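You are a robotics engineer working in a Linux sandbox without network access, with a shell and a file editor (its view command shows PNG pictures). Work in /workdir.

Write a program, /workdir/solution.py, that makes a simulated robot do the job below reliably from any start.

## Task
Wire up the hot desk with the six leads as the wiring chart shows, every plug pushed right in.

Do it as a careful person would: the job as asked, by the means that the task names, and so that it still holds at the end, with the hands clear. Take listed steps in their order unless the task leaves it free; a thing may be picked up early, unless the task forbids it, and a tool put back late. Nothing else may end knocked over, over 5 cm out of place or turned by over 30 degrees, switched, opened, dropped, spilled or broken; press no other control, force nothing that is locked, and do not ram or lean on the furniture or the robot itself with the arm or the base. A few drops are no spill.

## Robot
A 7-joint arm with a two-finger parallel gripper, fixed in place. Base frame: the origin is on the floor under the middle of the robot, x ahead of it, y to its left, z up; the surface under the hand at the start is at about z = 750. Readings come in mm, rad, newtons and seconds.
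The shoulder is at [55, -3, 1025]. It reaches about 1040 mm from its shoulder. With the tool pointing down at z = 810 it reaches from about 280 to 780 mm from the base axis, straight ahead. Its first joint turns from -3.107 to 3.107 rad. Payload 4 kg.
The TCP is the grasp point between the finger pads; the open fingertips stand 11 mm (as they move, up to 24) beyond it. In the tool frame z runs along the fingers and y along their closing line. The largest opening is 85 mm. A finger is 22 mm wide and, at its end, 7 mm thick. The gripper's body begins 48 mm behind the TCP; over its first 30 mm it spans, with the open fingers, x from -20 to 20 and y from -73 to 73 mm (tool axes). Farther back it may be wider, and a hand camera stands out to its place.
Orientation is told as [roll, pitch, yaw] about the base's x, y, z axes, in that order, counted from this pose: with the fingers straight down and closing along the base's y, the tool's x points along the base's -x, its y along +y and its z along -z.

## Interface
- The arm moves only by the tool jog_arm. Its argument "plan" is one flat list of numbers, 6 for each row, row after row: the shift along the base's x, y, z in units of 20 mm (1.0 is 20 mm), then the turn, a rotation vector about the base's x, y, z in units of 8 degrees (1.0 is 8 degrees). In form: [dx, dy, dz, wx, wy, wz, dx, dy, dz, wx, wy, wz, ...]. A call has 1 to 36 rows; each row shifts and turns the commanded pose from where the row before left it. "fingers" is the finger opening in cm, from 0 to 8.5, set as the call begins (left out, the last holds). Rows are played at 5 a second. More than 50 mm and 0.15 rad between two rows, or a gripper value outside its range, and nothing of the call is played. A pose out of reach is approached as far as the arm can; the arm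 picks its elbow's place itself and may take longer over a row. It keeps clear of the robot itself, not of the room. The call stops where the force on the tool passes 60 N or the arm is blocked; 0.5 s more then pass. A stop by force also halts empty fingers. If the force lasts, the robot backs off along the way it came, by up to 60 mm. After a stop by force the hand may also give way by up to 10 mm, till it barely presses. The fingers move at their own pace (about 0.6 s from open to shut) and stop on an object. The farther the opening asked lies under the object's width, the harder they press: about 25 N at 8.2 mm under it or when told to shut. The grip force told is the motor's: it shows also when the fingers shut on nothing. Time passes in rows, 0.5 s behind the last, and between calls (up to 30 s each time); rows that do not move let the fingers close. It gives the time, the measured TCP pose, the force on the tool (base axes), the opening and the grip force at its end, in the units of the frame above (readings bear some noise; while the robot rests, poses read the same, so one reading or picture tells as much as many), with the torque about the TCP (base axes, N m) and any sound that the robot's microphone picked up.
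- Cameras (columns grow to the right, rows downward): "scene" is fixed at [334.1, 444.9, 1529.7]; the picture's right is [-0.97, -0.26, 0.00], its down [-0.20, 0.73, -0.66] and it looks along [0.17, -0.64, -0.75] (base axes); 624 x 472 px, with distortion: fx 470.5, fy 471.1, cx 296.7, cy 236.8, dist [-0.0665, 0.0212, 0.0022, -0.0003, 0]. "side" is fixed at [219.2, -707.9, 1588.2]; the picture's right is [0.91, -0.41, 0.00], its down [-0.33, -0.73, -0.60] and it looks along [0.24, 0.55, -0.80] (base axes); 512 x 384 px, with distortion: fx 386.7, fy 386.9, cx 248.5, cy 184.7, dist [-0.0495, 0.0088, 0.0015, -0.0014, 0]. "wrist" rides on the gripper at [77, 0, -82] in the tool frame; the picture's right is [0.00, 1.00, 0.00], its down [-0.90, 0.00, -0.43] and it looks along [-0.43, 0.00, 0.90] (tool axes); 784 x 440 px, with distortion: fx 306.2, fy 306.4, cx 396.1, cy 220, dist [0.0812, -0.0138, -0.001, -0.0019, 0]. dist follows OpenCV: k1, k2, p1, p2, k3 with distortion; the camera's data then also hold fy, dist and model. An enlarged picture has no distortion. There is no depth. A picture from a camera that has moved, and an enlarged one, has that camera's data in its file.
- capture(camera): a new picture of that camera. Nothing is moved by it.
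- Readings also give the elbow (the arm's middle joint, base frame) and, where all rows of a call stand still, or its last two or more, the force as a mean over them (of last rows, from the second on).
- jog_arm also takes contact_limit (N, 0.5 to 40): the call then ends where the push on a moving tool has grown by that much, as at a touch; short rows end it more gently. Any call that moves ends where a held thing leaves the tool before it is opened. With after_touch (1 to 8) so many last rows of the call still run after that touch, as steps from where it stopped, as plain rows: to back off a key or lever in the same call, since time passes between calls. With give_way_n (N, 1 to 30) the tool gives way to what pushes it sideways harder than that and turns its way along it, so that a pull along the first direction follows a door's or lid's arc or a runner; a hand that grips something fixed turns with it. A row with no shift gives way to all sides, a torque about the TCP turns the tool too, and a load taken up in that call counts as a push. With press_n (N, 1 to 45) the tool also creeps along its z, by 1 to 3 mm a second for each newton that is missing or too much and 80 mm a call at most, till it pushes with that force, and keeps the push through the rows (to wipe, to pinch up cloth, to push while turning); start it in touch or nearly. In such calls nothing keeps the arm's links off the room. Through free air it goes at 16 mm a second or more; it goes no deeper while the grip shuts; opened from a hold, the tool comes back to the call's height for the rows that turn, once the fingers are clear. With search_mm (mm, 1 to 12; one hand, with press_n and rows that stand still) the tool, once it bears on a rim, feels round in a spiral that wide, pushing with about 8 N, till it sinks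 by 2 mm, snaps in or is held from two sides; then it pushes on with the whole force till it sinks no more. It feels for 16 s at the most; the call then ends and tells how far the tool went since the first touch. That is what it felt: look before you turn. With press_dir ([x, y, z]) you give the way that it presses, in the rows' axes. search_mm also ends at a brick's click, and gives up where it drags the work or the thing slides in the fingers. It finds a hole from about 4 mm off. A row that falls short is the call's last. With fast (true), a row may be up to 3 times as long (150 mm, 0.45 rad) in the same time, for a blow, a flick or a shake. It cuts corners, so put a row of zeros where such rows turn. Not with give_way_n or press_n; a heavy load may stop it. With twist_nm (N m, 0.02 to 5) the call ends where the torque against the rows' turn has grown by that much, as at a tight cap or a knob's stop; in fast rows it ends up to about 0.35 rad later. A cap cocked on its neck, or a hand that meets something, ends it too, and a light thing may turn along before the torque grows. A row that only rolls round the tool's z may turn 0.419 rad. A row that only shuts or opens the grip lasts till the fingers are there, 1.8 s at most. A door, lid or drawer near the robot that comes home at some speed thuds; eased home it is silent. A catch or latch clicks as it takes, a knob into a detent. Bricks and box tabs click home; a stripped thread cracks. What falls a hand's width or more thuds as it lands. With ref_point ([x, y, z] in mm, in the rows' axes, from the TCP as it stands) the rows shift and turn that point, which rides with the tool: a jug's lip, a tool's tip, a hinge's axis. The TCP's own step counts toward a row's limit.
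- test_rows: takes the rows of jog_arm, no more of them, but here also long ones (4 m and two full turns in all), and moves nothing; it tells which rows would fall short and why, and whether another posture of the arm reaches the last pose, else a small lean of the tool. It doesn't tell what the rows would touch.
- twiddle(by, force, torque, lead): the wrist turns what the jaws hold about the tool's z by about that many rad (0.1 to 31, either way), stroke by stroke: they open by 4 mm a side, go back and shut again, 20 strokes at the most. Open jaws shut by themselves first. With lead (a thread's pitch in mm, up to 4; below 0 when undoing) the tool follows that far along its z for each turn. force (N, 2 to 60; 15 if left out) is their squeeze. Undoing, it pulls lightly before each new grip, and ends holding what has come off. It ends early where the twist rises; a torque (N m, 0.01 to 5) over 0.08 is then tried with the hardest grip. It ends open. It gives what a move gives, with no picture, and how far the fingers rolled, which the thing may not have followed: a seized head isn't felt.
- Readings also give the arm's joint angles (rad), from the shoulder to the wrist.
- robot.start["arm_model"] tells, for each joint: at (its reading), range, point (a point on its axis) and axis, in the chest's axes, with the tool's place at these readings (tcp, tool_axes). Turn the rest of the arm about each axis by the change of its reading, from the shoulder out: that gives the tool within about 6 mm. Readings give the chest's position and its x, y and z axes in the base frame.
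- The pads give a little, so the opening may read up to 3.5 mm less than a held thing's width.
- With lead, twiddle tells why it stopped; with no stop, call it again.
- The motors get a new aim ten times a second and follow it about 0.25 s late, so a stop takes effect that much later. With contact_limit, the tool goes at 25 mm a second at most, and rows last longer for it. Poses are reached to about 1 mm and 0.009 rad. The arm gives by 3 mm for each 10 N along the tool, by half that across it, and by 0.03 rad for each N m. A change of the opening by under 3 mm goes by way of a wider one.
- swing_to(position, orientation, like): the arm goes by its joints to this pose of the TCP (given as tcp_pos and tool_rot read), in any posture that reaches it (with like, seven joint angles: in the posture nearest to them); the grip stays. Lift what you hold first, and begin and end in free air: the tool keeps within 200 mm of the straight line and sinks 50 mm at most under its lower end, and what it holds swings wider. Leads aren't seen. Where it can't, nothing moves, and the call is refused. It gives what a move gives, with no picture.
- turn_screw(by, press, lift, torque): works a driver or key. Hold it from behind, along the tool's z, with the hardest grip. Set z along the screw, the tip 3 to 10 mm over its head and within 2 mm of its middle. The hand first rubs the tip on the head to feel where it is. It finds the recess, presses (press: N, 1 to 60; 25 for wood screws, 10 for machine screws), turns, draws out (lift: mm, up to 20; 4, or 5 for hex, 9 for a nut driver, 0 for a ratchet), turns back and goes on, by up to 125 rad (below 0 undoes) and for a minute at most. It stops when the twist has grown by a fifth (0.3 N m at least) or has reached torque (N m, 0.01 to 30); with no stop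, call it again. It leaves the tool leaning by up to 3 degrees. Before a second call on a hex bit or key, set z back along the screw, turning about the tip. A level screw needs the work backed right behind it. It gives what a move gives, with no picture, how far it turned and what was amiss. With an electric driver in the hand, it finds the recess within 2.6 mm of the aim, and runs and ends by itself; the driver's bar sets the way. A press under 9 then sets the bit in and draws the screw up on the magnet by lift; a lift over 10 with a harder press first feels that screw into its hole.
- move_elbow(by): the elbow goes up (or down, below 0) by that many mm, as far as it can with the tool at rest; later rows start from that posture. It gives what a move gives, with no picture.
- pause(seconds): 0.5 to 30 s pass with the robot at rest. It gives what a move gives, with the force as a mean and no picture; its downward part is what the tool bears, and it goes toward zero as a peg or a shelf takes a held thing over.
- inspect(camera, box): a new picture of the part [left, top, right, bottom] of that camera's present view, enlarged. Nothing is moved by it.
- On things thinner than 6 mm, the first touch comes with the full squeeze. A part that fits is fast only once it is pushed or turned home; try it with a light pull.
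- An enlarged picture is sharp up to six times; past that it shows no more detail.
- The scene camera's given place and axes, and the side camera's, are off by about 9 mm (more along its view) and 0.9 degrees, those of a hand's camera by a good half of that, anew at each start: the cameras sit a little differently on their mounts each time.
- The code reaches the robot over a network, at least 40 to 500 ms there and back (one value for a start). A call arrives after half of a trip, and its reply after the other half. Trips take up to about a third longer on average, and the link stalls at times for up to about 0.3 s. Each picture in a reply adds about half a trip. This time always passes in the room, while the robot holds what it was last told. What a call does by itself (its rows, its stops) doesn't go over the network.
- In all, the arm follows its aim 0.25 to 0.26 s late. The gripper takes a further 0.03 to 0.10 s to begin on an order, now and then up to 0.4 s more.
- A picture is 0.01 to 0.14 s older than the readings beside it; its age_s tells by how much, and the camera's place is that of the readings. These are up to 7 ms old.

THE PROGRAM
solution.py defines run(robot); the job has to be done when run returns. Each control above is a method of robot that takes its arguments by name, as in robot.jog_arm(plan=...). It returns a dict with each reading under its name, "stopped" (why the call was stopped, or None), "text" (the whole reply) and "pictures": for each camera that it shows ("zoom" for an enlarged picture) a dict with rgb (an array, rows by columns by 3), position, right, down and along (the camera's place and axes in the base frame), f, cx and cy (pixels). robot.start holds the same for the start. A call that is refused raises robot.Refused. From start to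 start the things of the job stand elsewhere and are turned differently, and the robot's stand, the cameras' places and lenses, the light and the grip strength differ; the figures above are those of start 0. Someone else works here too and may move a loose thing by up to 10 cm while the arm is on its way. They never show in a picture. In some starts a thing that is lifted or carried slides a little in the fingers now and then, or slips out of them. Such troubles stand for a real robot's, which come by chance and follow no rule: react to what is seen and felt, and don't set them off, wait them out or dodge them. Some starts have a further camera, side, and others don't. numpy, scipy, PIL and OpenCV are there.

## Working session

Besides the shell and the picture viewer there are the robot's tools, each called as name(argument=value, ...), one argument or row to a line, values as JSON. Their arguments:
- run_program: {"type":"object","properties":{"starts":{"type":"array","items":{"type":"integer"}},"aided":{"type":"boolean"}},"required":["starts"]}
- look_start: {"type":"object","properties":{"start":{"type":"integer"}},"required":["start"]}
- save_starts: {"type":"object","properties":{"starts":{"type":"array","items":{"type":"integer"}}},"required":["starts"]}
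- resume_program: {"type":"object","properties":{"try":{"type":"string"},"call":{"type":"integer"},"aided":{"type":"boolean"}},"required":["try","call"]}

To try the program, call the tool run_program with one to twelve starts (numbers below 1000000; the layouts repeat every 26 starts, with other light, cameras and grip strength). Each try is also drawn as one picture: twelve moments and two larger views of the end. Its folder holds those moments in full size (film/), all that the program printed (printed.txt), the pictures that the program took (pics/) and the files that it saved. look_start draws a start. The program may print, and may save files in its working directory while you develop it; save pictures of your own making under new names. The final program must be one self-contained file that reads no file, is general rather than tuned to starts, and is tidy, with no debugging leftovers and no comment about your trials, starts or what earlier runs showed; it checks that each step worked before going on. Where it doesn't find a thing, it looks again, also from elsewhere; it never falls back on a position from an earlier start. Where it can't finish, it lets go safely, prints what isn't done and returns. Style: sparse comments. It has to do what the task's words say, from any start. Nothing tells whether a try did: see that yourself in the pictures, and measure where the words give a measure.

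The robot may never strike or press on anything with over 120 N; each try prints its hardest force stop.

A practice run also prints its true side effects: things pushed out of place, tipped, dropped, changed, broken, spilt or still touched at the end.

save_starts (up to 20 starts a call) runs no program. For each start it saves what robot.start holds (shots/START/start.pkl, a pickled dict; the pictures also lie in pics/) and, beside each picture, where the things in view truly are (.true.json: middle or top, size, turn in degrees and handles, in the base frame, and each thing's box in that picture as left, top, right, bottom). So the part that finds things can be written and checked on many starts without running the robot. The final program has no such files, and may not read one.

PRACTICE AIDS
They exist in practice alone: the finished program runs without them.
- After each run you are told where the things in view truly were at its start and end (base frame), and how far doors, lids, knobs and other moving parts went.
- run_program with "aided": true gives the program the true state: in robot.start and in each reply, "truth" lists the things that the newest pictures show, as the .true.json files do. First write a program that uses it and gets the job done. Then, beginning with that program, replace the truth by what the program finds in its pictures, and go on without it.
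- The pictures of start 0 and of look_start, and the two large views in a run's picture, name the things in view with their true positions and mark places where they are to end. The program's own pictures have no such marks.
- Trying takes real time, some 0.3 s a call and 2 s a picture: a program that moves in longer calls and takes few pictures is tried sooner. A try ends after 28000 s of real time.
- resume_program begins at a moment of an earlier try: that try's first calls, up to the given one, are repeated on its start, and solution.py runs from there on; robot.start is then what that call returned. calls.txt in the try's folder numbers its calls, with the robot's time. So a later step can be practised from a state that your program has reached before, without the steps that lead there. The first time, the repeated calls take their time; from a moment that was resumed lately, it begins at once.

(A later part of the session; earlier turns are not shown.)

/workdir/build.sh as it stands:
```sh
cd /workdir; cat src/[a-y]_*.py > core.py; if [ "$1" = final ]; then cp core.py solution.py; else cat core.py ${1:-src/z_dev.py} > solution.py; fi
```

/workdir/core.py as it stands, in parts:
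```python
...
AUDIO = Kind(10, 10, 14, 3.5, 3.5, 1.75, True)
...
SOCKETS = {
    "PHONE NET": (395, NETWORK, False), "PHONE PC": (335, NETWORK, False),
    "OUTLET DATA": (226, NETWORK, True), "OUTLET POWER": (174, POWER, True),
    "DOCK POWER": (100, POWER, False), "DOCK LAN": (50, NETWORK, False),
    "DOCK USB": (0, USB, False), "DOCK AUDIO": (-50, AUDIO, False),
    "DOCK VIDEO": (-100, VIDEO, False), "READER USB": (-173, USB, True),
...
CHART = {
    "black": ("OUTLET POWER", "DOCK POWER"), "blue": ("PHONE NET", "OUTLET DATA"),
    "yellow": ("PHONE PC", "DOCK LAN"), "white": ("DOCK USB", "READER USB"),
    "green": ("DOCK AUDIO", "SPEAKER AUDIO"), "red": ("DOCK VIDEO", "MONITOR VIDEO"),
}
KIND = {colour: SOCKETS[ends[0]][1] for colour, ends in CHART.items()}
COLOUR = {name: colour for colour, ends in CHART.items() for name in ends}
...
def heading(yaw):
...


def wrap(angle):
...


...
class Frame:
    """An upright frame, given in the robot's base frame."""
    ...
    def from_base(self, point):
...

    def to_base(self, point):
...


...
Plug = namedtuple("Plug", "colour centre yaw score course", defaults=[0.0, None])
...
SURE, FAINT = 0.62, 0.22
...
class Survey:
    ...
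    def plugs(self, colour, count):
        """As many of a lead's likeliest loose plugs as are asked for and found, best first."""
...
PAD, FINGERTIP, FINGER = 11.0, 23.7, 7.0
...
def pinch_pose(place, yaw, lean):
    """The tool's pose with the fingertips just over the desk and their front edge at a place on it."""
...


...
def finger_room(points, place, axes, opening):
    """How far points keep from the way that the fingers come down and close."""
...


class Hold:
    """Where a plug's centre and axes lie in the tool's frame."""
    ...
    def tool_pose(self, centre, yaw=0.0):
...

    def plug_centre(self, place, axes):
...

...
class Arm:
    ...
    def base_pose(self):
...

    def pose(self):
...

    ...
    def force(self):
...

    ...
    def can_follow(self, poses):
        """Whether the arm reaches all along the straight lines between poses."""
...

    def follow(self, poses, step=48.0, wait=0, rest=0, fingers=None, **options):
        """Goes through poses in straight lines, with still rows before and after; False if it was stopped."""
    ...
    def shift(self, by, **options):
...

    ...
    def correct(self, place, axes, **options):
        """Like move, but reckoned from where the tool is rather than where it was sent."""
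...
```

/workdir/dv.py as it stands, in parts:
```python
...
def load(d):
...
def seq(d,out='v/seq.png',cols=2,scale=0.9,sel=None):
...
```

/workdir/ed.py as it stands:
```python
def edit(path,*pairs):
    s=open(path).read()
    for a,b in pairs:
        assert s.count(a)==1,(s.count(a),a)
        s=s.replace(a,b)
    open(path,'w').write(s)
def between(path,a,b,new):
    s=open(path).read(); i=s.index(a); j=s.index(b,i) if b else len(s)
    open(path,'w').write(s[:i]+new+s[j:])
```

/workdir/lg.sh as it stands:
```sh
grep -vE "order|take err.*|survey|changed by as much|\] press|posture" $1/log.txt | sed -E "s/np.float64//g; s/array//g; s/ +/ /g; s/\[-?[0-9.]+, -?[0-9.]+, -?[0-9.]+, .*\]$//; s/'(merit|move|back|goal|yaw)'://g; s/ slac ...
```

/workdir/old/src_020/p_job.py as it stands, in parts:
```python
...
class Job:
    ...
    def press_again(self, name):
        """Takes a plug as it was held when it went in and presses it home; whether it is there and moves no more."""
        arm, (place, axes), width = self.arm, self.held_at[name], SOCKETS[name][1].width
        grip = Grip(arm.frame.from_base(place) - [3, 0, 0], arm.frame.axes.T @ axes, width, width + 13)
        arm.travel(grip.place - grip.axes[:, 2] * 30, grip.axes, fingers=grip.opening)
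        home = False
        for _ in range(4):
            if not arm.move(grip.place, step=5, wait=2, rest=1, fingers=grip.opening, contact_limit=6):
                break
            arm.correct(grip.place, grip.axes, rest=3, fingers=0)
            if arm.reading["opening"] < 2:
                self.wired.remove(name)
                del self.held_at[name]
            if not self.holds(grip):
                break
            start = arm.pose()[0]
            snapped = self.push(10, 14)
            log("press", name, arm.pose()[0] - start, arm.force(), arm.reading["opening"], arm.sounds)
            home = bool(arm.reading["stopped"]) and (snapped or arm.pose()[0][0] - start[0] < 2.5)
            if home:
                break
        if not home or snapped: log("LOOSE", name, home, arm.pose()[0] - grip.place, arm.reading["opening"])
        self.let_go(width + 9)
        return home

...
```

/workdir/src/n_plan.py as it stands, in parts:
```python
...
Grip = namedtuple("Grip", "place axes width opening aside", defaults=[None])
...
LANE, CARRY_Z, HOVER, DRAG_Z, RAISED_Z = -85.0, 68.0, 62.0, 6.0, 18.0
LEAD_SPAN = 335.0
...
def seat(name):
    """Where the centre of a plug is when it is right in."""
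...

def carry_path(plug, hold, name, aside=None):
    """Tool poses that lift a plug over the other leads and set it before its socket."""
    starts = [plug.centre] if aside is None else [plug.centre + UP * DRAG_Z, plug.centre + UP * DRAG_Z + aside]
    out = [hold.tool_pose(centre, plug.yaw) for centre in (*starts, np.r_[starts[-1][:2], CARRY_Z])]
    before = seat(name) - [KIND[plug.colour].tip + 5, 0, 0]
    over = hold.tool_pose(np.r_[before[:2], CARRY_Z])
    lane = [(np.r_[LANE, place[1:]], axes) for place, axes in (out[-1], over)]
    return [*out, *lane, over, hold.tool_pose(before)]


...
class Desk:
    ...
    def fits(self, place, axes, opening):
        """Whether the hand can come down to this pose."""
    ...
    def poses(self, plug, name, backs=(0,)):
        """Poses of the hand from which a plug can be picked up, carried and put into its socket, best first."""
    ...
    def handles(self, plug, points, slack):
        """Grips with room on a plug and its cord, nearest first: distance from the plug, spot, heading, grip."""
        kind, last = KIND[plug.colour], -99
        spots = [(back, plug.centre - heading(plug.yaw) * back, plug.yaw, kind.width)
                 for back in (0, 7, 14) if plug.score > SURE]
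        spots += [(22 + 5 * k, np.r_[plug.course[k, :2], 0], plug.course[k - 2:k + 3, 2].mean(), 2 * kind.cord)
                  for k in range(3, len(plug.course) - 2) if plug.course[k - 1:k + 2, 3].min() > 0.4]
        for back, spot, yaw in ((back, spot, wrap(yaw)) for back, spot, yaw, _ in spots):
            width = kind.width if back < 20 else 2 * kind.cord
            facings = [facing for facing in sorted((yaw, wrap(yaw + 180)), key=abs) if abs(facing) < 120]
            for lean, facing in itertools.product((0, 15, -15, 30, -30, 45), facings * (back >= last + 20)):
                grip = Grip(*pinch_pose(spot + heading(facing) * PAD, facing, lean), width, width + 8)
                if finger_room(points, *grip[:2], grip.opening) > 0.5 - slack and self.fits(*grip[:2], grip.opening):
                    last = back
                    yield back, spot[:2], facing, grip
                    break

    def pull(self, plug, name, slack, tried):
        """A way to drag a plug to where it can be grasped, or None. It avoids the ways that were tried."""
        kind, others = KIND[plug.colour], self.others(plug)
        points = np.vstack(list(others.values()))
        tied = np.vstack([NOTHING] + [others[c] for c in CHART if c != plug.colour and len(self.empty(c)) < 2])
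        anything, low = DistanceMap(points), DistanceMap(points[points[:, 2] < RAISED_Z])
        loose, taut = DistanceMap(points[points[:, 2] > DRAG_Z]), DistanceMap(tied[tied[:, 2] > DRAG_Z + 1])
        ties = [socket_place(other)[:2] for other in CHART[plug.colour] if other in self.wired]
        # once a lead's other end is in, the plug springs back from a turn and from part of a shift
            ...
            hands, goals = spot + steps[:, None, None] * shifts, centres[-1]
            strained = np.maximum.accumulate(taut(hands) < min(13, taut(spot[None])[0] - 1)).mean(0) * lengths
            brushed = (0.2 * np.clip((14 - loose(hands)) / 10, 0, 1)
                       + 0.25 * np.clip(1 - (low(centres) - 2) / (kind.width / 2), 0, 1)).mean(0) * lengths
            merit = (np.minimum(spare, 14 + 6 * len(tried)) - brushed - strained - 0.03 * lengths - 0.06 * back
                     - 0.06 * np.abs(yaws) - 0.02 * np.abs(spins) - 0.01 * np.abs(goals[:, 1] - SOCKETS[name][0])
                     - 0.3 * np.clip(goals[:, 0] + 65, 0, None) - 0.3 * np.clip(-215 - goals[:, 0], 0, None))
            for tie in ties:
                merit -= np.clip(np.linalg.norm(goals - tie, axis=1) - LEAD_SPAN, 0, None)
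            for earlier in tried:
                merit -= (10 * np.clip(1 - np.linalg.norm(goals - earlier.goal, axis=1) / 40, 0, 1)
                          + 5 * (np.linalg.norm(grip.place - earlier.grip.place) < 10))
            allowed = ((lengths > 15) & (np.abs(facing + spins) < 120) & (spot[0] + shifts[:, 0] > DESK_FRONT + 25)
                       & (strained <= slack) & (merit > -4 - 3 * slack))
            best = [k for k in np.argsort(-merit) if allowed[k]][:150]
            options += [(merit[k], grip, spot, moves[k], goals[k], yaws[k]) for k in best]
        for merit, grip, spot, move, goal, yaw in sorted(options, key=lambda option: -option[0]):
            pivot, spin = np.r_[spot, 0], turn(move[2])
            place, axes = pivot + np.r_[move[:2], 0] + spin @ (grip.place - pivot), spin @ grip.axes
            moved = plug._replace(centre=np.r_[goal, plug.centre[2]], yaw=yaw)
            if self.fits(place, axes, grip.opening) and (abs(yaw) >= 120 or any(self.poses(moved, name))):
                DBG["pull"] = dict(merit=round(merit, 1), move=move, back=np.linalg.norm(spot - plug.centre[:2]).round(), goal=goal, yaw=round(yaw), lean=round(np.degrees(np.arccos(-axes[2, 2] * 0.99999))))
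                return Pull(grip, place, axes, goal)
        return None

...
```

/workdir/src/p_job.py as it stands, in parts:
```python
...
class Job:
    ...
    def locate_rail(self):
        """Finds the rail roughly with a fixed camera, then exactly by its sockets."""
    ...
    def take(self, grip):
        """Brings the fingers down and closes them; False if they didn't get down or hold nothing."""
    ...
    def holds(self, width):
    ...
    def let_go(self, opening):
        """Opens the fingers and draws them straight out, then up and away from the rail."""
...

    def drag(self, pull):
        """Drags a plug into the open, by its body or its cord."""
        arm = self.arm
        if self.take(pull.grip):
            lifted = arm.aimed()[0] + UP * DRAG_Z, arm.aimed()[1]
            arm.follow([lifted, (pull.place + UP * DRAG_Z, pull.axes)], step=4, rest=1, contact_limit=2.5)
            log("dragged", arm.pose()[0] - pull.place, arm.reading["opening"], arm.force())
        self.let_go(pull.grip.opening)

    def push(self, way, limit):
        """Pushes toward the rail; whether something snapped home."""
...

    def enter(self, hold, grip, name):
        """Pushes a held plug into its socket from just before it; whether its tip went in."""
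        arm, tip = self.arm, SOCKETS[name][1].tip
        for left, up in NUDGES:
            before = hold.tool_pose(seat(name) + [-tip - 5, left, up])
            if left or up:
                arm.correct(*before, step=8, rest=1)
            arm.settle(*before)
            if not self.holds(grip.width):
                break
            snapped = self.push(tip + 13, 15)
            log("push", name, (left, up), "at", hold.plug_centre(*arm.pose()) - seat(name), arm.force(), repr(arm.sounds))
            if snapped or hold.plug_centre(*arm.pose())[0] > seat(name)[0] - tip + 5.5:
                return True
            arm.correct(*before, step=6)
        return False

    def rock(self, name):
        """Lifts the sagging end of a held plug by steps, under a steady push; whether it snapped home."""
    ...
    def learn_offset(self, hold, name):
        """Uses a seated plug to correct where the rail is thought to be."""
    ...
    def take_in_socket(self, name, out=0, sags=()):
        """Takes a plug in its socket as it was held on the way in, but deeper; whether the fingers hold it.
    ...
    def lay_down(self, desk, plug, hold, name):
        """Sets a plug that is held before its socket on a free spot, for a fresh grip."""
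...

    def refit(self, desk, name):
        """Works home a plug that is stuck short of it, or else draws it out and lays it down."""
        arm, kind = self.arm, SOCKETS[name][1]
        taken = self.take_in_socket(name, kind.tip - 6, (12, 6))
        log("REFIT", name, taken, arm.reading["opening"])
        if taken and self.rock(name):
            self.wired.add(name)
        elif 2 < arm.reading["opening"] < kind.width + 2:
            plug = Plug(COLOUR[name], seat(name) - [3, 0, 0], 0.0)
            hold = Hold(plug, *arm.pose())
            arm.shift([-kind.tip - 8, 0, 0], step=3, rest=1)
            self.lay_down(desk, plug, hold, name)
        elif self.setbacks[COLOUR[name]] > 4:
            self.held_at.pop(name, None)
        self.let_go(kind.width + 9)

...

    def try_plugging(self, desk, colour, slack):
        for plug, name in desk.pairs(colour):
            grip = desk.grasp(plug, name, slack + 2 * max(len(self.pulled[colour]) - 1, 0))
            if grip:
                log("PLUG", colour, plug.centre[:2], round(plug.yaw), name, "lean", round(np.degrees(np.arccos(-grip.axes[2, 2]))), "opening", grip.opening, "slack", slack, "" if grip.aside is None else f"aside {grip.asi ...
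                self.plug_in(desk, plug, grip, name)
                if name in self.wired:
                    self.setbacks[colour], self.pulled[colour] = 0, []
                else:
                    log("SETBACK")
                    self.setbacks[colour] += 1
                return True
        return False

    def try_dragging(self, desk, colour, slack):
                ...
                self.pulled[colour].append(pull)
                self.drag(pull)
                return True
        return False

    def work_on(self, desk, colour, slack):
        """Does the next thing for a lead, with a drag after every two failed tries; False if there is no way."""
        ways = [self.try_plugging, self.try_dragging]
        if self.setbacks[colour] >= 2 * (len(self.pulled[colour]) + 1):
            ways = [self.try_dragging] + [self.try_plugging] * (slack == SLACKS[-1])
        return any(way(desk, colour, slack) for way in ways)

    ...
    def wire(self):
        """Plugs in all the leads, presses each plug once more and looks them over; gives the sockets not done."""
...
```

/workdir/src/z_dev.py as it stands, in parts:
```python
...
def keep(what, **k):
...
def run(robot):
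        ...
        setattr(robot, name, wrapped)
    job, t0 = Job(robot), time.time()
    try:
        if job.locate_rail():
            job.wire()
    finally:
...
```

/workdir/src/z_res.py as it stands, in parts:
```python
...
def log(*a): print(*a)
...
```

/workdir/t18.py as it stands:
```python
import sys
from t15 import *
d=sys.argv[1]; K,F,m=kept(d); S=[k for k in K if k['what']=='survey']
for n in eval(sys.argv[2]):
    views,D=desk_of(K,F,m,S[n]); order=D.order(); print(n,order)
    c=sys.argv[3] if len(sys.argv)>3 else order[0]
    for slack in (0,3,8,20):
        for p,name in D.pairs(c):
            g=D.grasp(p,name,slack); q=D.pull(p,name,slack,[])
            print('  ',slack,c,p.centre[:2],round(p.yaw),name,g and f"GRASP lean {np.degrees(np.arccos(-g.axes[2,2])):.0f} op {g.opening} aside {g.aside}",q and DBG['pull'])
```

```bash
cd /workdir && python3 - <<'E'
from ed import *
between('src/n_plan.py', "        spots = [(back, plug.centre - heading(plug.yaw) * back, plug.yaw, kind.width)", "    def pull(self", '''        spots = [(back, plug.centre - heading(plug.yaw) * back, plug.yaw) for back in (0, 7, 14) if plug.score > SURE]
        spots += [(22 + 5 * k, np.r_[plug.course[k, :2], 0], wrap(plug.course[k - 2:k + 3, 2].mean()))
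                  for k in range(3, len(plug.course) - 2) if plug.course[k - 1:k + 2, 3].min() > 0.4]
        # the cord of a plug that is only guessed at may be off the desk, and then its place is less sure
        margins = (8,) if plug.score else (40, 24)
        for back, spot, yaw in spots:
            width = kind.width if back < 20 else 2 * kind.cord
            facings = [facing for facing in sorted((yaw, wrap(yaw + 180)), key=abs) if abs(facing) < 120]
            for margin, lean, facing in itertools.product(margins, (0, 15, -15, 30, -30, 45), facings * (back >= last + 20)):
                grip = Grip(*pinch_pose(spot + heading(facing) * PAD, facing, lean), width, width + margin)
                if finger_room(points, *grip[:2], grip.opening) > 0.5 - slack and self.fits(*grip[:2], grip.opening):
                    last = back
                    yield back, spot[:2], facing, grip
                    break

''')
edit('src/p_job.py', ('''    def drag(self, pull):
        """Drags a plug into the open, by its body or its cord."""
''', '''    def drag(self, pull, limit):
        """Drags a plug into the open, by its body or its cord, with no more force than the limit."""
'''), ("step=4, rest=1, contact_limit=2.5)", "step=4, rest=1, contact_limit=limit)"),
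("                self.drag(pull)\n", "                self.drag(pull, min(1 + 1.5 * len(self.pulled[colour]) + 2 * (not plug.score), 8))\n"))
E
bash build.sh; python3 t18.py runs/027_start14 "[8,10,12,21,23]" green | sed -E "s/np.float64//g; s/array//g" | cut -c1-200;  python3 t18.py runs/027_start23 "[10]" green | sed -E "s/np.float64//g; s/array//g" | cut -c1-200
```

```text
8 ['green', 'yellow', 'white']
   0 green [-73.3 131. ] 96 DOCK AUDIO None None
   3 green [-73.3 131. ] 96 DOCK AUDIO None None
   8 green [-73.3 131. ] 96 DOCK AUDIO None None
   20 green [-73.3 131. ] 96 DOCK AUDIO None {'merit': (2.6), 'move': ([-30., -70.,   0.]), 'back': (35.0), 'goal': ([-101.7,   61.2]), 'yaw': 93, 'lean': 30}
10 ['green', 'yellow', 'white']
   0 green [-63.6 128.3] 105 DOCK AUDIO None None
   3 green [-63.6 128.3] 105 DOCK AUDIO None None
   8 green [-63.6 128.3] 105 DOCK AUDIO None None
   20 green [-63.6 128.3] 105 DOCK AUDIO None None
12 ['green', 'yellow', 'white']
   0 green [-74.4 127.7] 111 DOCK AUDIO None None
   3 green [-74.4 127.7] 111 DOCK AUDIO None None
   8 green [-74.4 127.7] 111 DOCK AUDIO None None
   20 green [-74.4 127.7] 111 DOCK AUDIO None {'merit': (2.8), 'move': ([-30., -70., -30.]), 'back': (35.0), 'goal': ([-86. ,  59.1]), 'yaw': 80, 'lean': 30}
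21 ['green']
   0 green [-63.6 127.1] 84 DOCK AUDIO None None
   3 green [-63.6 127.1] 84 DOCK AUDIO None None
   8 green [-63.6 127.1] 84 DOCK AUDIO None {'merit': (-10.8), 'move': ([-150.,  -70.,    0.]), 'back': (104.0), 'goal': ([-178.4,   39.7]), 'yaw': 62, 'lean': 0}
   20 green [-63.6 127.1] 84 DOCK AUDIO None {'merit': (-10.8), 'move': ([-150.,  -70.,    0.]), 'back': (104.0), 'goal': ([-178.4,   39.7]), 'yaw': 62, 'lean': 0}
23 ['green']
   0 green [-84.5 132.3] 126 DOCK AUDIO None None
   3 green [-84.5 132.3] 126 DOCK AUDIO None None
   8 green [-84.5 132.3] 126 DOCK AUDIO None None
   20 green [-84.5 132.3] 126 DOCK AUDIO None {'merit': (-5.5), 'move': ([ -90., -120.,  -30.]), 'back': (35.0), 'goal': ([-155.2,   17.4]), 'yaw': 93, 'lean': 30}
10 ['red', 'green']
   0 green [-116.3   30. ] -74 SPEAKER AUDIO GRASP lean 20 op 19 aside None {'merit': (9.2), 'move': ([-10. , -20. ,  74.5]), 'back': (0.0), 'goal': ([-126.3,   10. ]), 'yaw': 0, 'lean': 0}
   3 green [-116.3   30. ] -74 SPEAKER AUDIO GRASP lean 20 op 19 aside None {'merit': (9.2), 'move': ([-10. , -20. ,  74.5]), 'back': (0.0), 'goal': ([-126.3,   10. ]), 'yaw': 0, 'lean': 0}
   8 green [-116.3   30. ] -74 SPEAKER AUDIO GRASP lean 20 op 19 aside None {'merit': (9.2), 'move': ([-10. , -20. ,  74.5]), 'back': (0.0), 'goal': ([-126.3,   10. ]), 'yaw': 0, 'lean': 0}
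   20 green [-116.3   30. ] -74 SPEAKER AUDIO GRASP lean 20 op 19 aside None {'merit': (9.2), 'move': ([-10. , -20. ,  74.5]), 'back': (0.0), 'goal': ([-126.3,   10. ]), 'yaw': 0, 'lean': 0}
```

```bash
cd /workdir && python3 - <<'E'
from ed import *
between('src/p_job.py', "    def refit(self, desk, name):", "    def try_plugging(", '''    def draw_out(self, name):
        """Draws a held plug out of its socket; gives the plug and how it is held."""
        plug = Plug(COLOUR[name], seat(name) - [3, 0, 0], 0.0)
        hold = Hold(plug, *self.arm.pose())
        self.wired.discard(name)
        self.arm.shift([-SOCKETS[name][1].tip - 8, 0, 0], step=3, rest=1)
        return plug, hold

    def refit(self, desk, name):
        """Works home a plug that is stuck short of it, or else draws it out and lays it down."""
        arm, kind = self.arm, SOCKETS[name][1]
        taken = self.take_in_socket(name, kind.tip - 6, (12, 6))
        log("REFIT", name, taken, arm.reading["opening"])
        if taken and self.rock(name):
            self.wired.add(name)
        elif 2 < arm.reading["opening"] < kind.width + 2:
            self.lay_down(desk, *self.draw_out(name), name)
        elif self.setbacks[COLOUR[name]] > 4:
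            self.held_at.pop(name, None)
        self.let_go(kind.width + 9)

    def bring_home(self, desk, plug, hold, name, path):
        """Carries a held plug along a path to its socket, pushes it home and lets go."""
        arm, width = self.arm, SOCKETS[name][1].width
        place, axes = hold.tool_pose(seat(name))
        self.held_at[name] = arm.frame.to_base(place), arm.frame.axes @ axes
        entered = arm.follow(path, step=20, rest=1) and self.enter(hold, name)
        if entered and "snap" not in arm.sounds:
            # a plug that is wedged askew lines itself up in a loose grip
            arm.correct(*arm.pose(), rest=2, fingers=width - 0.5)
            arm.grip(0)
            self.push(13, 18)
            log("push", name, "again at", hold.plug_centre(*arm.pose()) - seat(name), arm.force(), repr(arm.sounds))
        if entered and "snap" in arm.sounds:
            self.wired.add(name)
            self.held_at[name] = arm.base_pose()
            self.learn_offset(hold, name)
        elif not entered and arm.reading["opening"] > 2:
            self.lay_down(desk, plug, hold, name)
        self.let_go(width + 8)
        if entered and name not in self.wired:
            self.refit(desk, name)

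    def plug_in(self, desk, plug, grip, name):
        """Takes a plug from the desk to its socket."""
        if self.take(grip) and self.holds(grip.width):
            hold = Hold(plug, *self.arm.pose())
            self.bring_home(desk, plug, hold, name, carry_path(plug, hold, name, grip.aside))
        else:
            self.let_go(grip.opening)

    def draw_free(self, desk, name, side, limit):
        """Unplugs a lead, pulls it to a side to free its other end, and plugs it in again."""
        arm = self.arm
        if not self.take_in_socket(name):
            self.let_go(SOCKETS[name][1].width + 9)
            return
        plug, hold = self.draw_out(name)
        hold.centre = (seat(name) - arm.frame.from_base(self.held_at[name][0])) @ arm.pose()[1] * [1, 0, 1] * 0 + hold.centre
        back = approach(hold, name)
        for way in range(170, 0, -40):
            far = back[0][0] + [-30, side * way, 0], back[0][1]
            if arm.can_follow([back[0], far]):
                arm.follow(back[1::-1], step=10)
                arm.follow([far], step=4, rest=1, contact_limit=limit)
                log("drawn", arm.pose()[0] - far[0], arm.force(), arm.reading["opening"])
                break
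        self.bring_home(desk, plug, hold, name, back)

    def try_freeing(self, desk, colour, slack):
        for plug, name in itertools.product(desk.plugs[colour], self.wired.intersection(CHART[colour])):
            away = plug.centre - seat(name)
            if not plug.score and np.linalg.norm(away) > LEAD_SPAN - 15 and self.setbacks[colour] < 4:
                log("FREE", colour, plug.centre, name)
                self.setbacks[colour] += 1
                self.draw_free(desk, name, -np.sign(away[1]), 4 + 2 * self.setbacks[colour])
                return True
        return False

''')
edit('src/p_job.py', ("        hold.centre = (seat(name) - arm.frame.from_base(self.held_at[name][0])) @ arm.pose()[1] * [1, 0, 1] * 0 + hold.centre\n", ""),
("    def enter(self, hold, grip, name):", "    def enter(self, hold, name):"),
("        arm, tip = self.arm, SOCKETS[name][1].tip\n", "        arm, tip, width = self.arm, SOCKETS[name][1].tip, SOCKETS[name][1].width\n"),
("            if not self.holds(grip.width):\n                break", "            if not self.holds(width):\n                break"),
("        ways = [self.try_plugging, self.try_dragging]\n", "        ways = [self.try_plugging, self.try_dragging]\n"),
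("        return any(way(desk, colour, slack) for way in ways)", "        return self.try_freeing(desk, colour) or any(way(desk, colour, slack) for way in ways)"),
("    def try_freeing(self, desk, colour, slack):", "    def try_freeing(self, desk, colour):"),
("min(1 + 1.5 * len(self.pulled[colour]) + 2 * (not plug.score), 8))", "2.5 + np.clip(len(self.pulled[colour]) - 3, 0, 3) + 2 * (not plug.score))"),
)
edit('src/n_plan.py', ('''def carry_path(plug, hold, name, aside=None):''', '''def approach(hold, name):
    """Tool poses that bring a plug from over the other leads to just before its socket."""
    before = seat(name) - [SOCKETS[name][1].tip + 5, 0, 0]
    place, axes = hold.tool_pose(np.r_[before[:2], CARRY_Z])
    return [(np.r_[LANE, place[1:]], axes), (place, axes), hold.tool_pose(before)]


def carry_path(plug, hold, name, aside=None):'''),
('''    before = seat(name) - [KIND[plug.colour].tip + 5, 0, 0]
    over = hold.tool_pose(np.r_[before[:2], CARRY_Z])
    lane = [(np.r_[LANE, place[1:]], axes) for place, axes in (out[-1], over)]
    return [*out, *lane, over, hold.tool_pose(before)]
''', '''    return [*out, (np.r_[LANE, out[-1][0][1:]], out[-1][1]), *approach(hold, name)]
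'''),
('''                merit -= np.clip(np.linalg.norm(goals - tie, axis=1) - LEAD_SPAN, 0, None)
''', '''                spans = np.linalg.norm(goals - tie, axis=1), np.linalg.norm(hands[-1] - tie, axis=1) + back - 70
                merit -= np.clip(np.max(spans, 0) - LEAD_SPAN, 0, None)
'''),
("(abs(yaw) >= 120 or any(self.poses(moved, name)))", "(abs(yaw) >= 120 or not plug.score or any(self.poses(moved, name)))"),
)
E
cat src/z_res.py | sed -n 8,29p; grep -n "def take_in_socket" -A18 src/p_job.py | head -5; grep -nE "\] (PLUG green|push SPEAKER|survey [78] )" runs/027_start14/log.txt | cut -c1-100
```

```text
    now = robot.start
    robot.start = {**c["start"], **now}
    arm = Arm(robot)
    arm.frame, arm.mount = Frame(*c["frame"]), c["mount"]
    return arm
def snap(arm, name):
    p = arm.picture()
    cv2.imwrite(f"s_{name}.png", p["rgb"][..., ::-1])
    print(name, arm.pose()[0], arm.force(), arm.reading["opening"], arm.reading["stopped"])
def run(robot):
    arm = resumed(robot, "017_start4")
    snap(arm, "0")
    place, axes = arm.pose()
    arm.follow([(place + UP * 7, axes), (place + [-80, -70, 7], axes)], step=4, contact_limit=2.5)
    snap(arm, "1")
    arm.shift(UP * (place[2] + 2 - arm.pose()[0][2]), step=4, contact_limit=3)
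    snap(arm, "2")
    arm.grip(13)
    snap(arm, "3")
    for k in range(4):
        arm.shift(-axes[:, 2] * 20, step=10, rest=1)
        snap(arm, str(4 + k))
187:    def take_in_socket(self, name, out=0, sags=()):
188-        """Takes a plug in its socket as it was held on the way in, but deeper; whether the fingers hold it.
189-
190-        The plug may stand out by some way, and sag by about the first of the angles that the hand has room for."""
191-        arm, (place, axes), width = self.arm, self.held_at[name], SOCKETS[name][1].width
51:[148] survey 7 yellow:[(-179,353,18,0.81),(-146,220,-14,0.72)] white:[(-118,-346,30,0.78),(-155,-
53:[148] PLUG green [-124.1  -55.2] -58 SPEAKER AUDIO lean 20 opening 19 slack 0 
57:[156] push SPEAKER AUDIO (0, 0) at [-2.7  0.1 -2.2] [-0.   1.2 -0.2] ''
58:[159] push SPEAKER AUDIO again at [ 0.5  0.  -2.8] [-18.1   6.8   4.6] 'snap'
59:[168] survey 8 yellow:[(-149,215,-8,0.81),(-179,353,20,0.79)] white:[(-118,-346,31,0.82),(-155,-2
```

```bash
cd /workdir && sed -n 1,8p src/z_res.py; python3 - <<'E'
from ed import *
edit('src/p_job.py', ("    def draw_out(self, name):\n        \"\"\"Draws a held plug out of its socket; gives the plug and how it is held.\"\"\"\n        plug = Plug(COLOUR[name], seat(name) - [3, 0, 0], 0.0)",
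"    def draw_out(self, name, out=0):\n        \"\"\"Draws a held plug, which stands out by some way, from its socket; gives the plug and how it is held.\"\"\"\n        plug = Plug(COLOUR[name], seat(name) - [out, 0, 0], 0.0)"),
("*self.draw_out(name), name)", "*self.draw_out(name, 3), name)"), ("self.let_go(width + 8)", "self.let_go(width + 9)"))
s=open('src/z_dev.py').read()
s=s.replace("    job, t0 = Job(robot), time.time()\n", '''    K = pickle.load(open("/workdir/runs/027_start14/log.pkl", "rb"))
    c = [k for k in K if k["what"] == "cal"][-1]; s7 = [k for k in K if k["what"] == "survey"][8]
    robot.start = {**c["start"], **robot.start}
    job, t0 = Job(robot), time.time()
    job.arm.frame, job.arm.mount, job.wired = Frame(*s7["frame"]), s7["mount"], set(s7["wired"])
    keep("cal", frame=s7["frame"], mount=s7["mount"], start=c["start"])
    job.held_at["SPEAKER AUDIO"] = job.arm.base_pose()
    job.press_again = lambda name: True
    job.let_go(19)
''').replace("        if job.locate_rail():\n            job.wire()", "        job.wire()")
open('src/z_res2.py','w').write(s)
E
bash build.sh src/z_res2.py; python3 -c "import solution"
```

```text
import pickle
np.set_printoptions(precision=1, suppress=True, linewidth=200, legacy="1.25")
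def log(*a): print(*a)
def resumed(robot, d):
    c = [k for k in pickle.load(open("/workdir/runs/" + d + "/log.pkl", "rb")) if k["what"] == "cal"][-1]
    now = robot.start
```

resume_program(
  try="runs/027_start14",
  call=159,
)

```text
start 14: the program ran to its end; ended at 803 s after 237 calls; force stops 0; side effects: none; picture: runs/028_start14/film.png
truly, at the start (base frame, mm): black lead middle [404.0, 138.0, 752.0]; black plug middle [531.0, 139.0, 756.0], turned -105.0 degrees; black plug middle [517.0, 76.0, 756.0], turned -105.0 degrees; blue lead middle [435.0, -106.0, 755.0]; blue plug middle [530.0, -17.0, 756.0], turned -61.0 degrees; blue plug middle [560.0, -73.0, 756.0], turned -61.0 degrees; yellow lead middle [290.0, 219.0, 752.0]; yellow plug middle [419.0, 224.0, 756.0], turned -103.0 degrees; yellow plug middle [406.0, 160.0, 757.0], turned -102.0 degrees; white lead middle [366.0, -515.0, 752.0]; white plug middle [451.0, -419.0, 755.0], turned -56.0 degrees; white plug middle [487.0, -472.0, 755.0], turned -56.0 degrees; green lead middle [389.0, -106.0, 753.0]; green plug middle [515.0, -139.0, 756.0], turned -115.0 degrees; green plug middle [487.0, -190.0, 755.0], turned -113.0 degrees; red lead middle [340.0, -232.0, 753.0]
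truly, at the end (base frame, mm): black lead middle [487.0, 47.0, 776.0]; black plug middle [592.0, 49.0, 791.0], turned -91.0 degrees; black plug middle [592.0, -24.0, 792.0], turned -93.0 degrees; blue lead middle [481.0, 158.0, 772.0]; blue plug middle [594.0, 269.0, 792.0], turned -87.0 degrees; blue plug middle [594.0, 100.0, 792.0], turned -87.0 degrees; yellow lead middle [492.0, 69.0, 777.0]; yellow plug middle [595.0, 210.0, 792.0], turned -90.0 degrees; yellow plug middle [594.0, -74.0, 792.0], turned -92.0 degrees; white lead middle [487.0, -247.0, 773.0]; white plug middle [592.0, -125.0, 792.0], turned -90.0 degrees; white plug middle [592.0, -299.0, 792.0], turned -89.0 degrees; green lead middle [480.0, -271.0, 773.0]; green plug middle [595.0, -175.0, 792.0], turned -90.0 degrees; green plug middle [594.0, -378.0, 792.0], turned -90.0 degrees; red lead middle [510.0, -363.0, 783.0]
[237] wired 12 pulls 5 setbacks 1 out 1 real 1036 {'jog_arm': 846.4, 'capture': 125.3} t None
```

```bash
cd /workdir && bash lg.sh runs/028_start14 170 | grep -v "hover err"; python3 -c "
from dv import *
seq('runs/028_start14',cols=2,scale=0.8,sel=[0,2,3,4,5,6])"
```

```text
[9] CAME OUT {'OUTLET DATA', 'SPEAKER AUDIO'} LODGED []
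[9] PULL blue [-53.4 71.3] -50 {'black'} { -8.1,  ([-20., -10., 0.]),  117.0,  ([-66.1, 68.9]),  -45, 'lean': 15} slack 3
[12] short: stopped in row 7: the force on the tool changed [-134.2 165.1 26.3] 
[14] dragged [ 0.3 -1.6 6.4] 4.2 [ 0.7 -0.1 -0.3]
[23] PLUG blue [-78.6 89.4] -52 OUTLET DATA lean 15 op 23 aside [ 0. -8. 0.]
[25] short: stopped in row 13: the force on the tool changed [-83.6 88.8 38.4] 
[25] STOPPED ABOVE [ 1.7 -9.1 -1.1]
[26] SETBACK
[34] PLUG blue [-78.5 90.7] -53 OUTLET DATA lean 15 op 23 aside [ 0. -8. 0.]
[44] push OUTLET DATA [ 0.7 0.4 -0.1] [-13.2 -2.2 4.2] 'snap'
[53] PULL yellow [-149.2 213.7] -24 {'black', 'blue', 'green'} { 2.0,  ([ 0., -80., 0.]),  57.0,  ([-148. , 147.8]),  -10, 'lean': 0}
[56] short: stopped in row 6: the force on the tool changed [-202. 231.7 24.3] 
[58] dragged [ 1.4 -1.7 5.7] 4.1 [-0.1 0.2 0.3]
[67] PULL yellow [-144.8 178.3] -13 {'black', 'green'} { 7.2,  ([ 10., -90., 0.]),  67.0,  ([-137.1, 108.5]),  5, 'lean': 15}
[72] dragged [-1.3 0.2 6.5] 3.9 [ 0.4 0.5 -0.3]
[81] PLUG yellow [-145.9 125.1] -14 DOCK LAN lean 5 op 20 
[84] short: stopped in row 6: the force on the tool changed [-150. 126.4 25.2] 
[89] push DOCK LAN [ 2. -0.2 -0.2] [-11.7 1.9 3.9] 'snap'
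[98] PLUG yellow [-159.2 358. ] 72 PHONE PC lean 15 op 23 
[104] push PHONE PC [ 0.5 -0.1 -0.3] [-11.1 -1.7 2. ] 'snap'
[113] PULL white [-155.5 -294.7] 28 {'red'} { 9.0,  ([-20. , -20. , -28.5]),  7.0,  ([-174.7, -318. ]),  0, 'lean': 0}
[118] dragged [-1.4 -1.3 5.9] 16.0 [-0. 0.4 -0.7]
[127] PLUG white [-170. -314.7] 10 DOCK USB lean 15 op 25 
[133] short: stopped in row 16: the force on the tool changed [-20.2 0.1 63.9] 
[133] push DOCK USB [ 0.9 0.1 -0.1] [-0.9 -0.6 -0.3] 'snap'
[142] PULL white [-113.1 -339.8] -48 {'black'} { -2.8,  ([-100., 80., 0.]),  37.0,  ([-212.7, -259.4]),  -48, 'lean': 0}
[147] dragged [ 2.1 -1.8 6.1] 3.4 [0.2 0.7 0.5]
[156] PLUG white [-226.1 -264.2] -90 READER USB lean 20 op 25 
[162] push READER USB [ 0.6 -0.4 0.6] [-12.4 2.3 3.6] 'snap'
[181] PLUG green [-81.9 -93.1] -56 SPEAKER AUDIO lean 20 op 19 
[188] short: stopped in row 19: the force on the tool changed [ -22.1 -253.2 63.2] 
[188] push SPEAKER AUDIO [ 1. -0. -1.1] [-2.4 -0.3 0. ] 'snap'
[197] PLUG green [-109.9 136.2] 80 DOCK AUDIO lean 15 op 19 
[200] short: stopped in row 6: the force on the tool changed [-111.3 128.7 26.5] 
[203] short: stopped in row 12: the force on the tool changed [-32.5 -49.4 63.5] 
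[203] push DOCK AUDIO [-11. 0.6 -0.4] [-1.5 -0.1 -1. ] ''
[207] short: stopped in row 15: the force on the tool changed [-28.1 -50. 66.7] 
[207] push DOCK AUDIO (0, 2.5) at [-6.7 -0.2 2.7] [-0.1 -0. -0.8] ''
[210] push DOCK AUDIO again at [4.4 0.2 2.7] [-4.7 -0.3 0.7] ''
[214] REFIT DOCK AUDIO True 9.9
[215] rock 0 [ 3.6 0. -0.8] [-11.6 2.5 3.5] 9.9 ''
[216] rock -4 [ 3.1 0. -1.3] [-16.1 2.9 3.1] 9.9 ''
[217] rock -8 [ 1. 0.2 -0.4] [-19.8 3.3 3. ] 9.4 ''
[218] rock -12 [ 1.1 -0.2 -0.2] [-17.3 2.9 3.5] 9.4 ''
[219] rock -16 [ 3.5 -0.1 -0. ] [-13.6 2.7 0.4] 9.4 ''
[220] rock -20 [2.7 0. 0.4] [-17.1 3.4 1.7] 10.2 'snap'
[237] wired 12 pulls 5 setbacks 1 out 1 real 1036 {'jog_arm': 846.4, 'capture': 125.3} t None
```

View /workdir/v/seq.png

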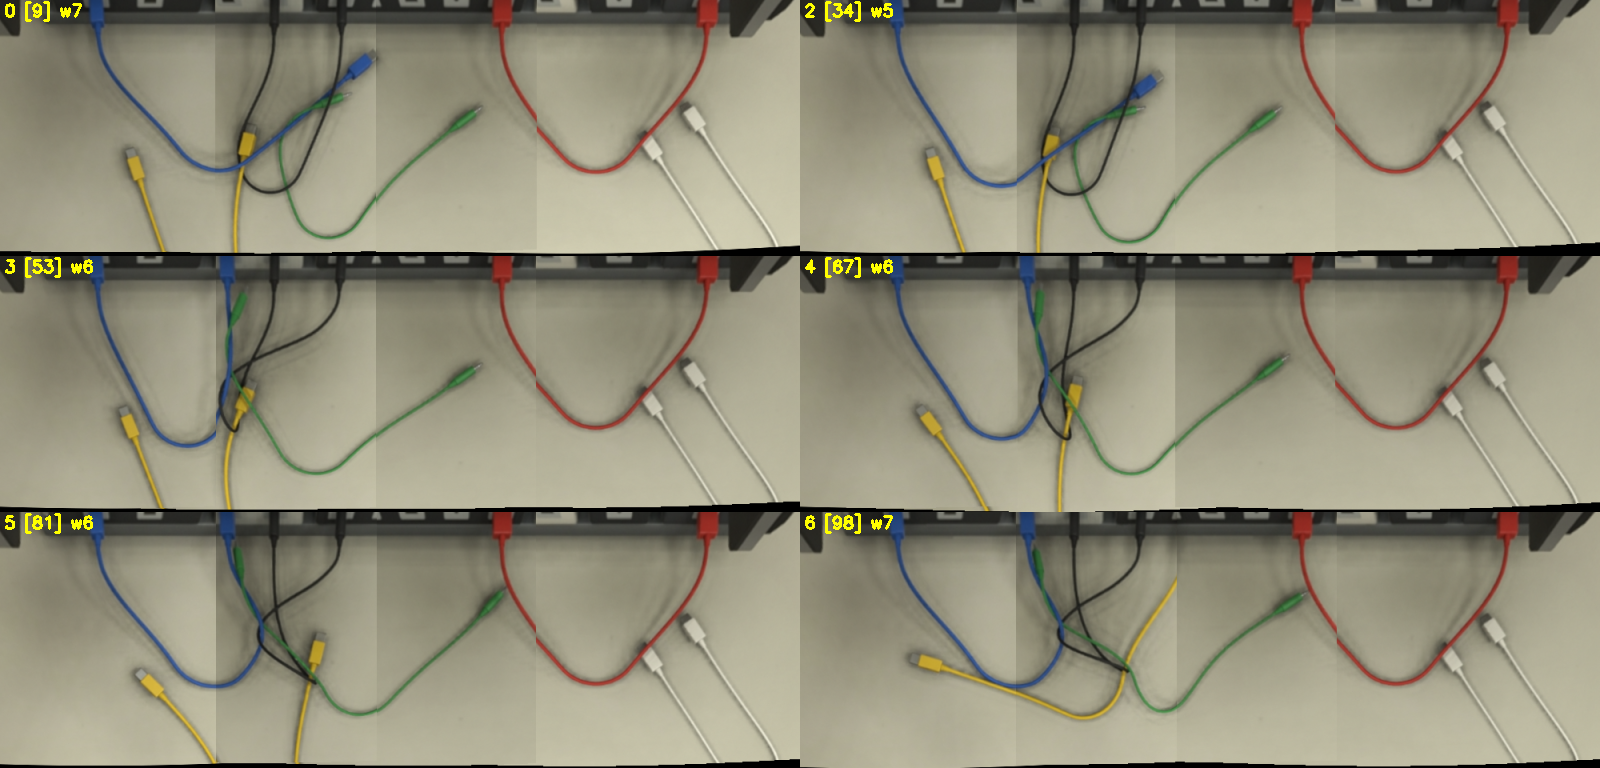

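```bash
cd /workdir && ls && cat build.sh && wc -l src/*.py && ls runs | tail -20
```

```text
base.py
build.sh
core.py
crop.py
cz.py
data.py
dev.py
dv.py
ed.py
ev.pkl
fit0.py
kin.py
lg.sh
mont.py
old
ov.py
pics
q0.npy
r2.py
rod.py
rough.pkl
runs
short.py
shots
solution.py
src
st.py
start0
t1.py
t10.py
t11.py
t12.py
t13.py
t14.py
t15.py
t16.py
t17.py
t18.py
t19.py
t2.py
t20.py
t21.py
t3.py
t4.py
t5.py
t6.py
t7.py
t8.py
t9.py
t_rail.py
v
cd /workdir; cat src/[a-y]_*.py > core.py; if [ "$1" = final ]; then cp core.py solution.py; else cat core.py ${1:-src/z_dev.py} > solution.py; fi
  136 src/a_head.py
  127 src/b_rail.py
  255 src/c_leads.py
   83 src/d_hand.py
  109 src/m_arm.py
  307 src/n_plan.py
  367 src/p_job.py
   21 src/z_common.py
   29 src/z_dev.py
   59 src/z_exp.py
   29 src/z_res.py
   36 src/z_res2.py
 1558 total
025_start14
025_start17
025_start2
025_start23
025_start3
025_start5
025_start7
027_start10
027_start11
027_start12
027_start13
027_start14
027_start15
027_start16
027_start18
027_start19
027_start20
027_start23
027_start8
028_start14
```

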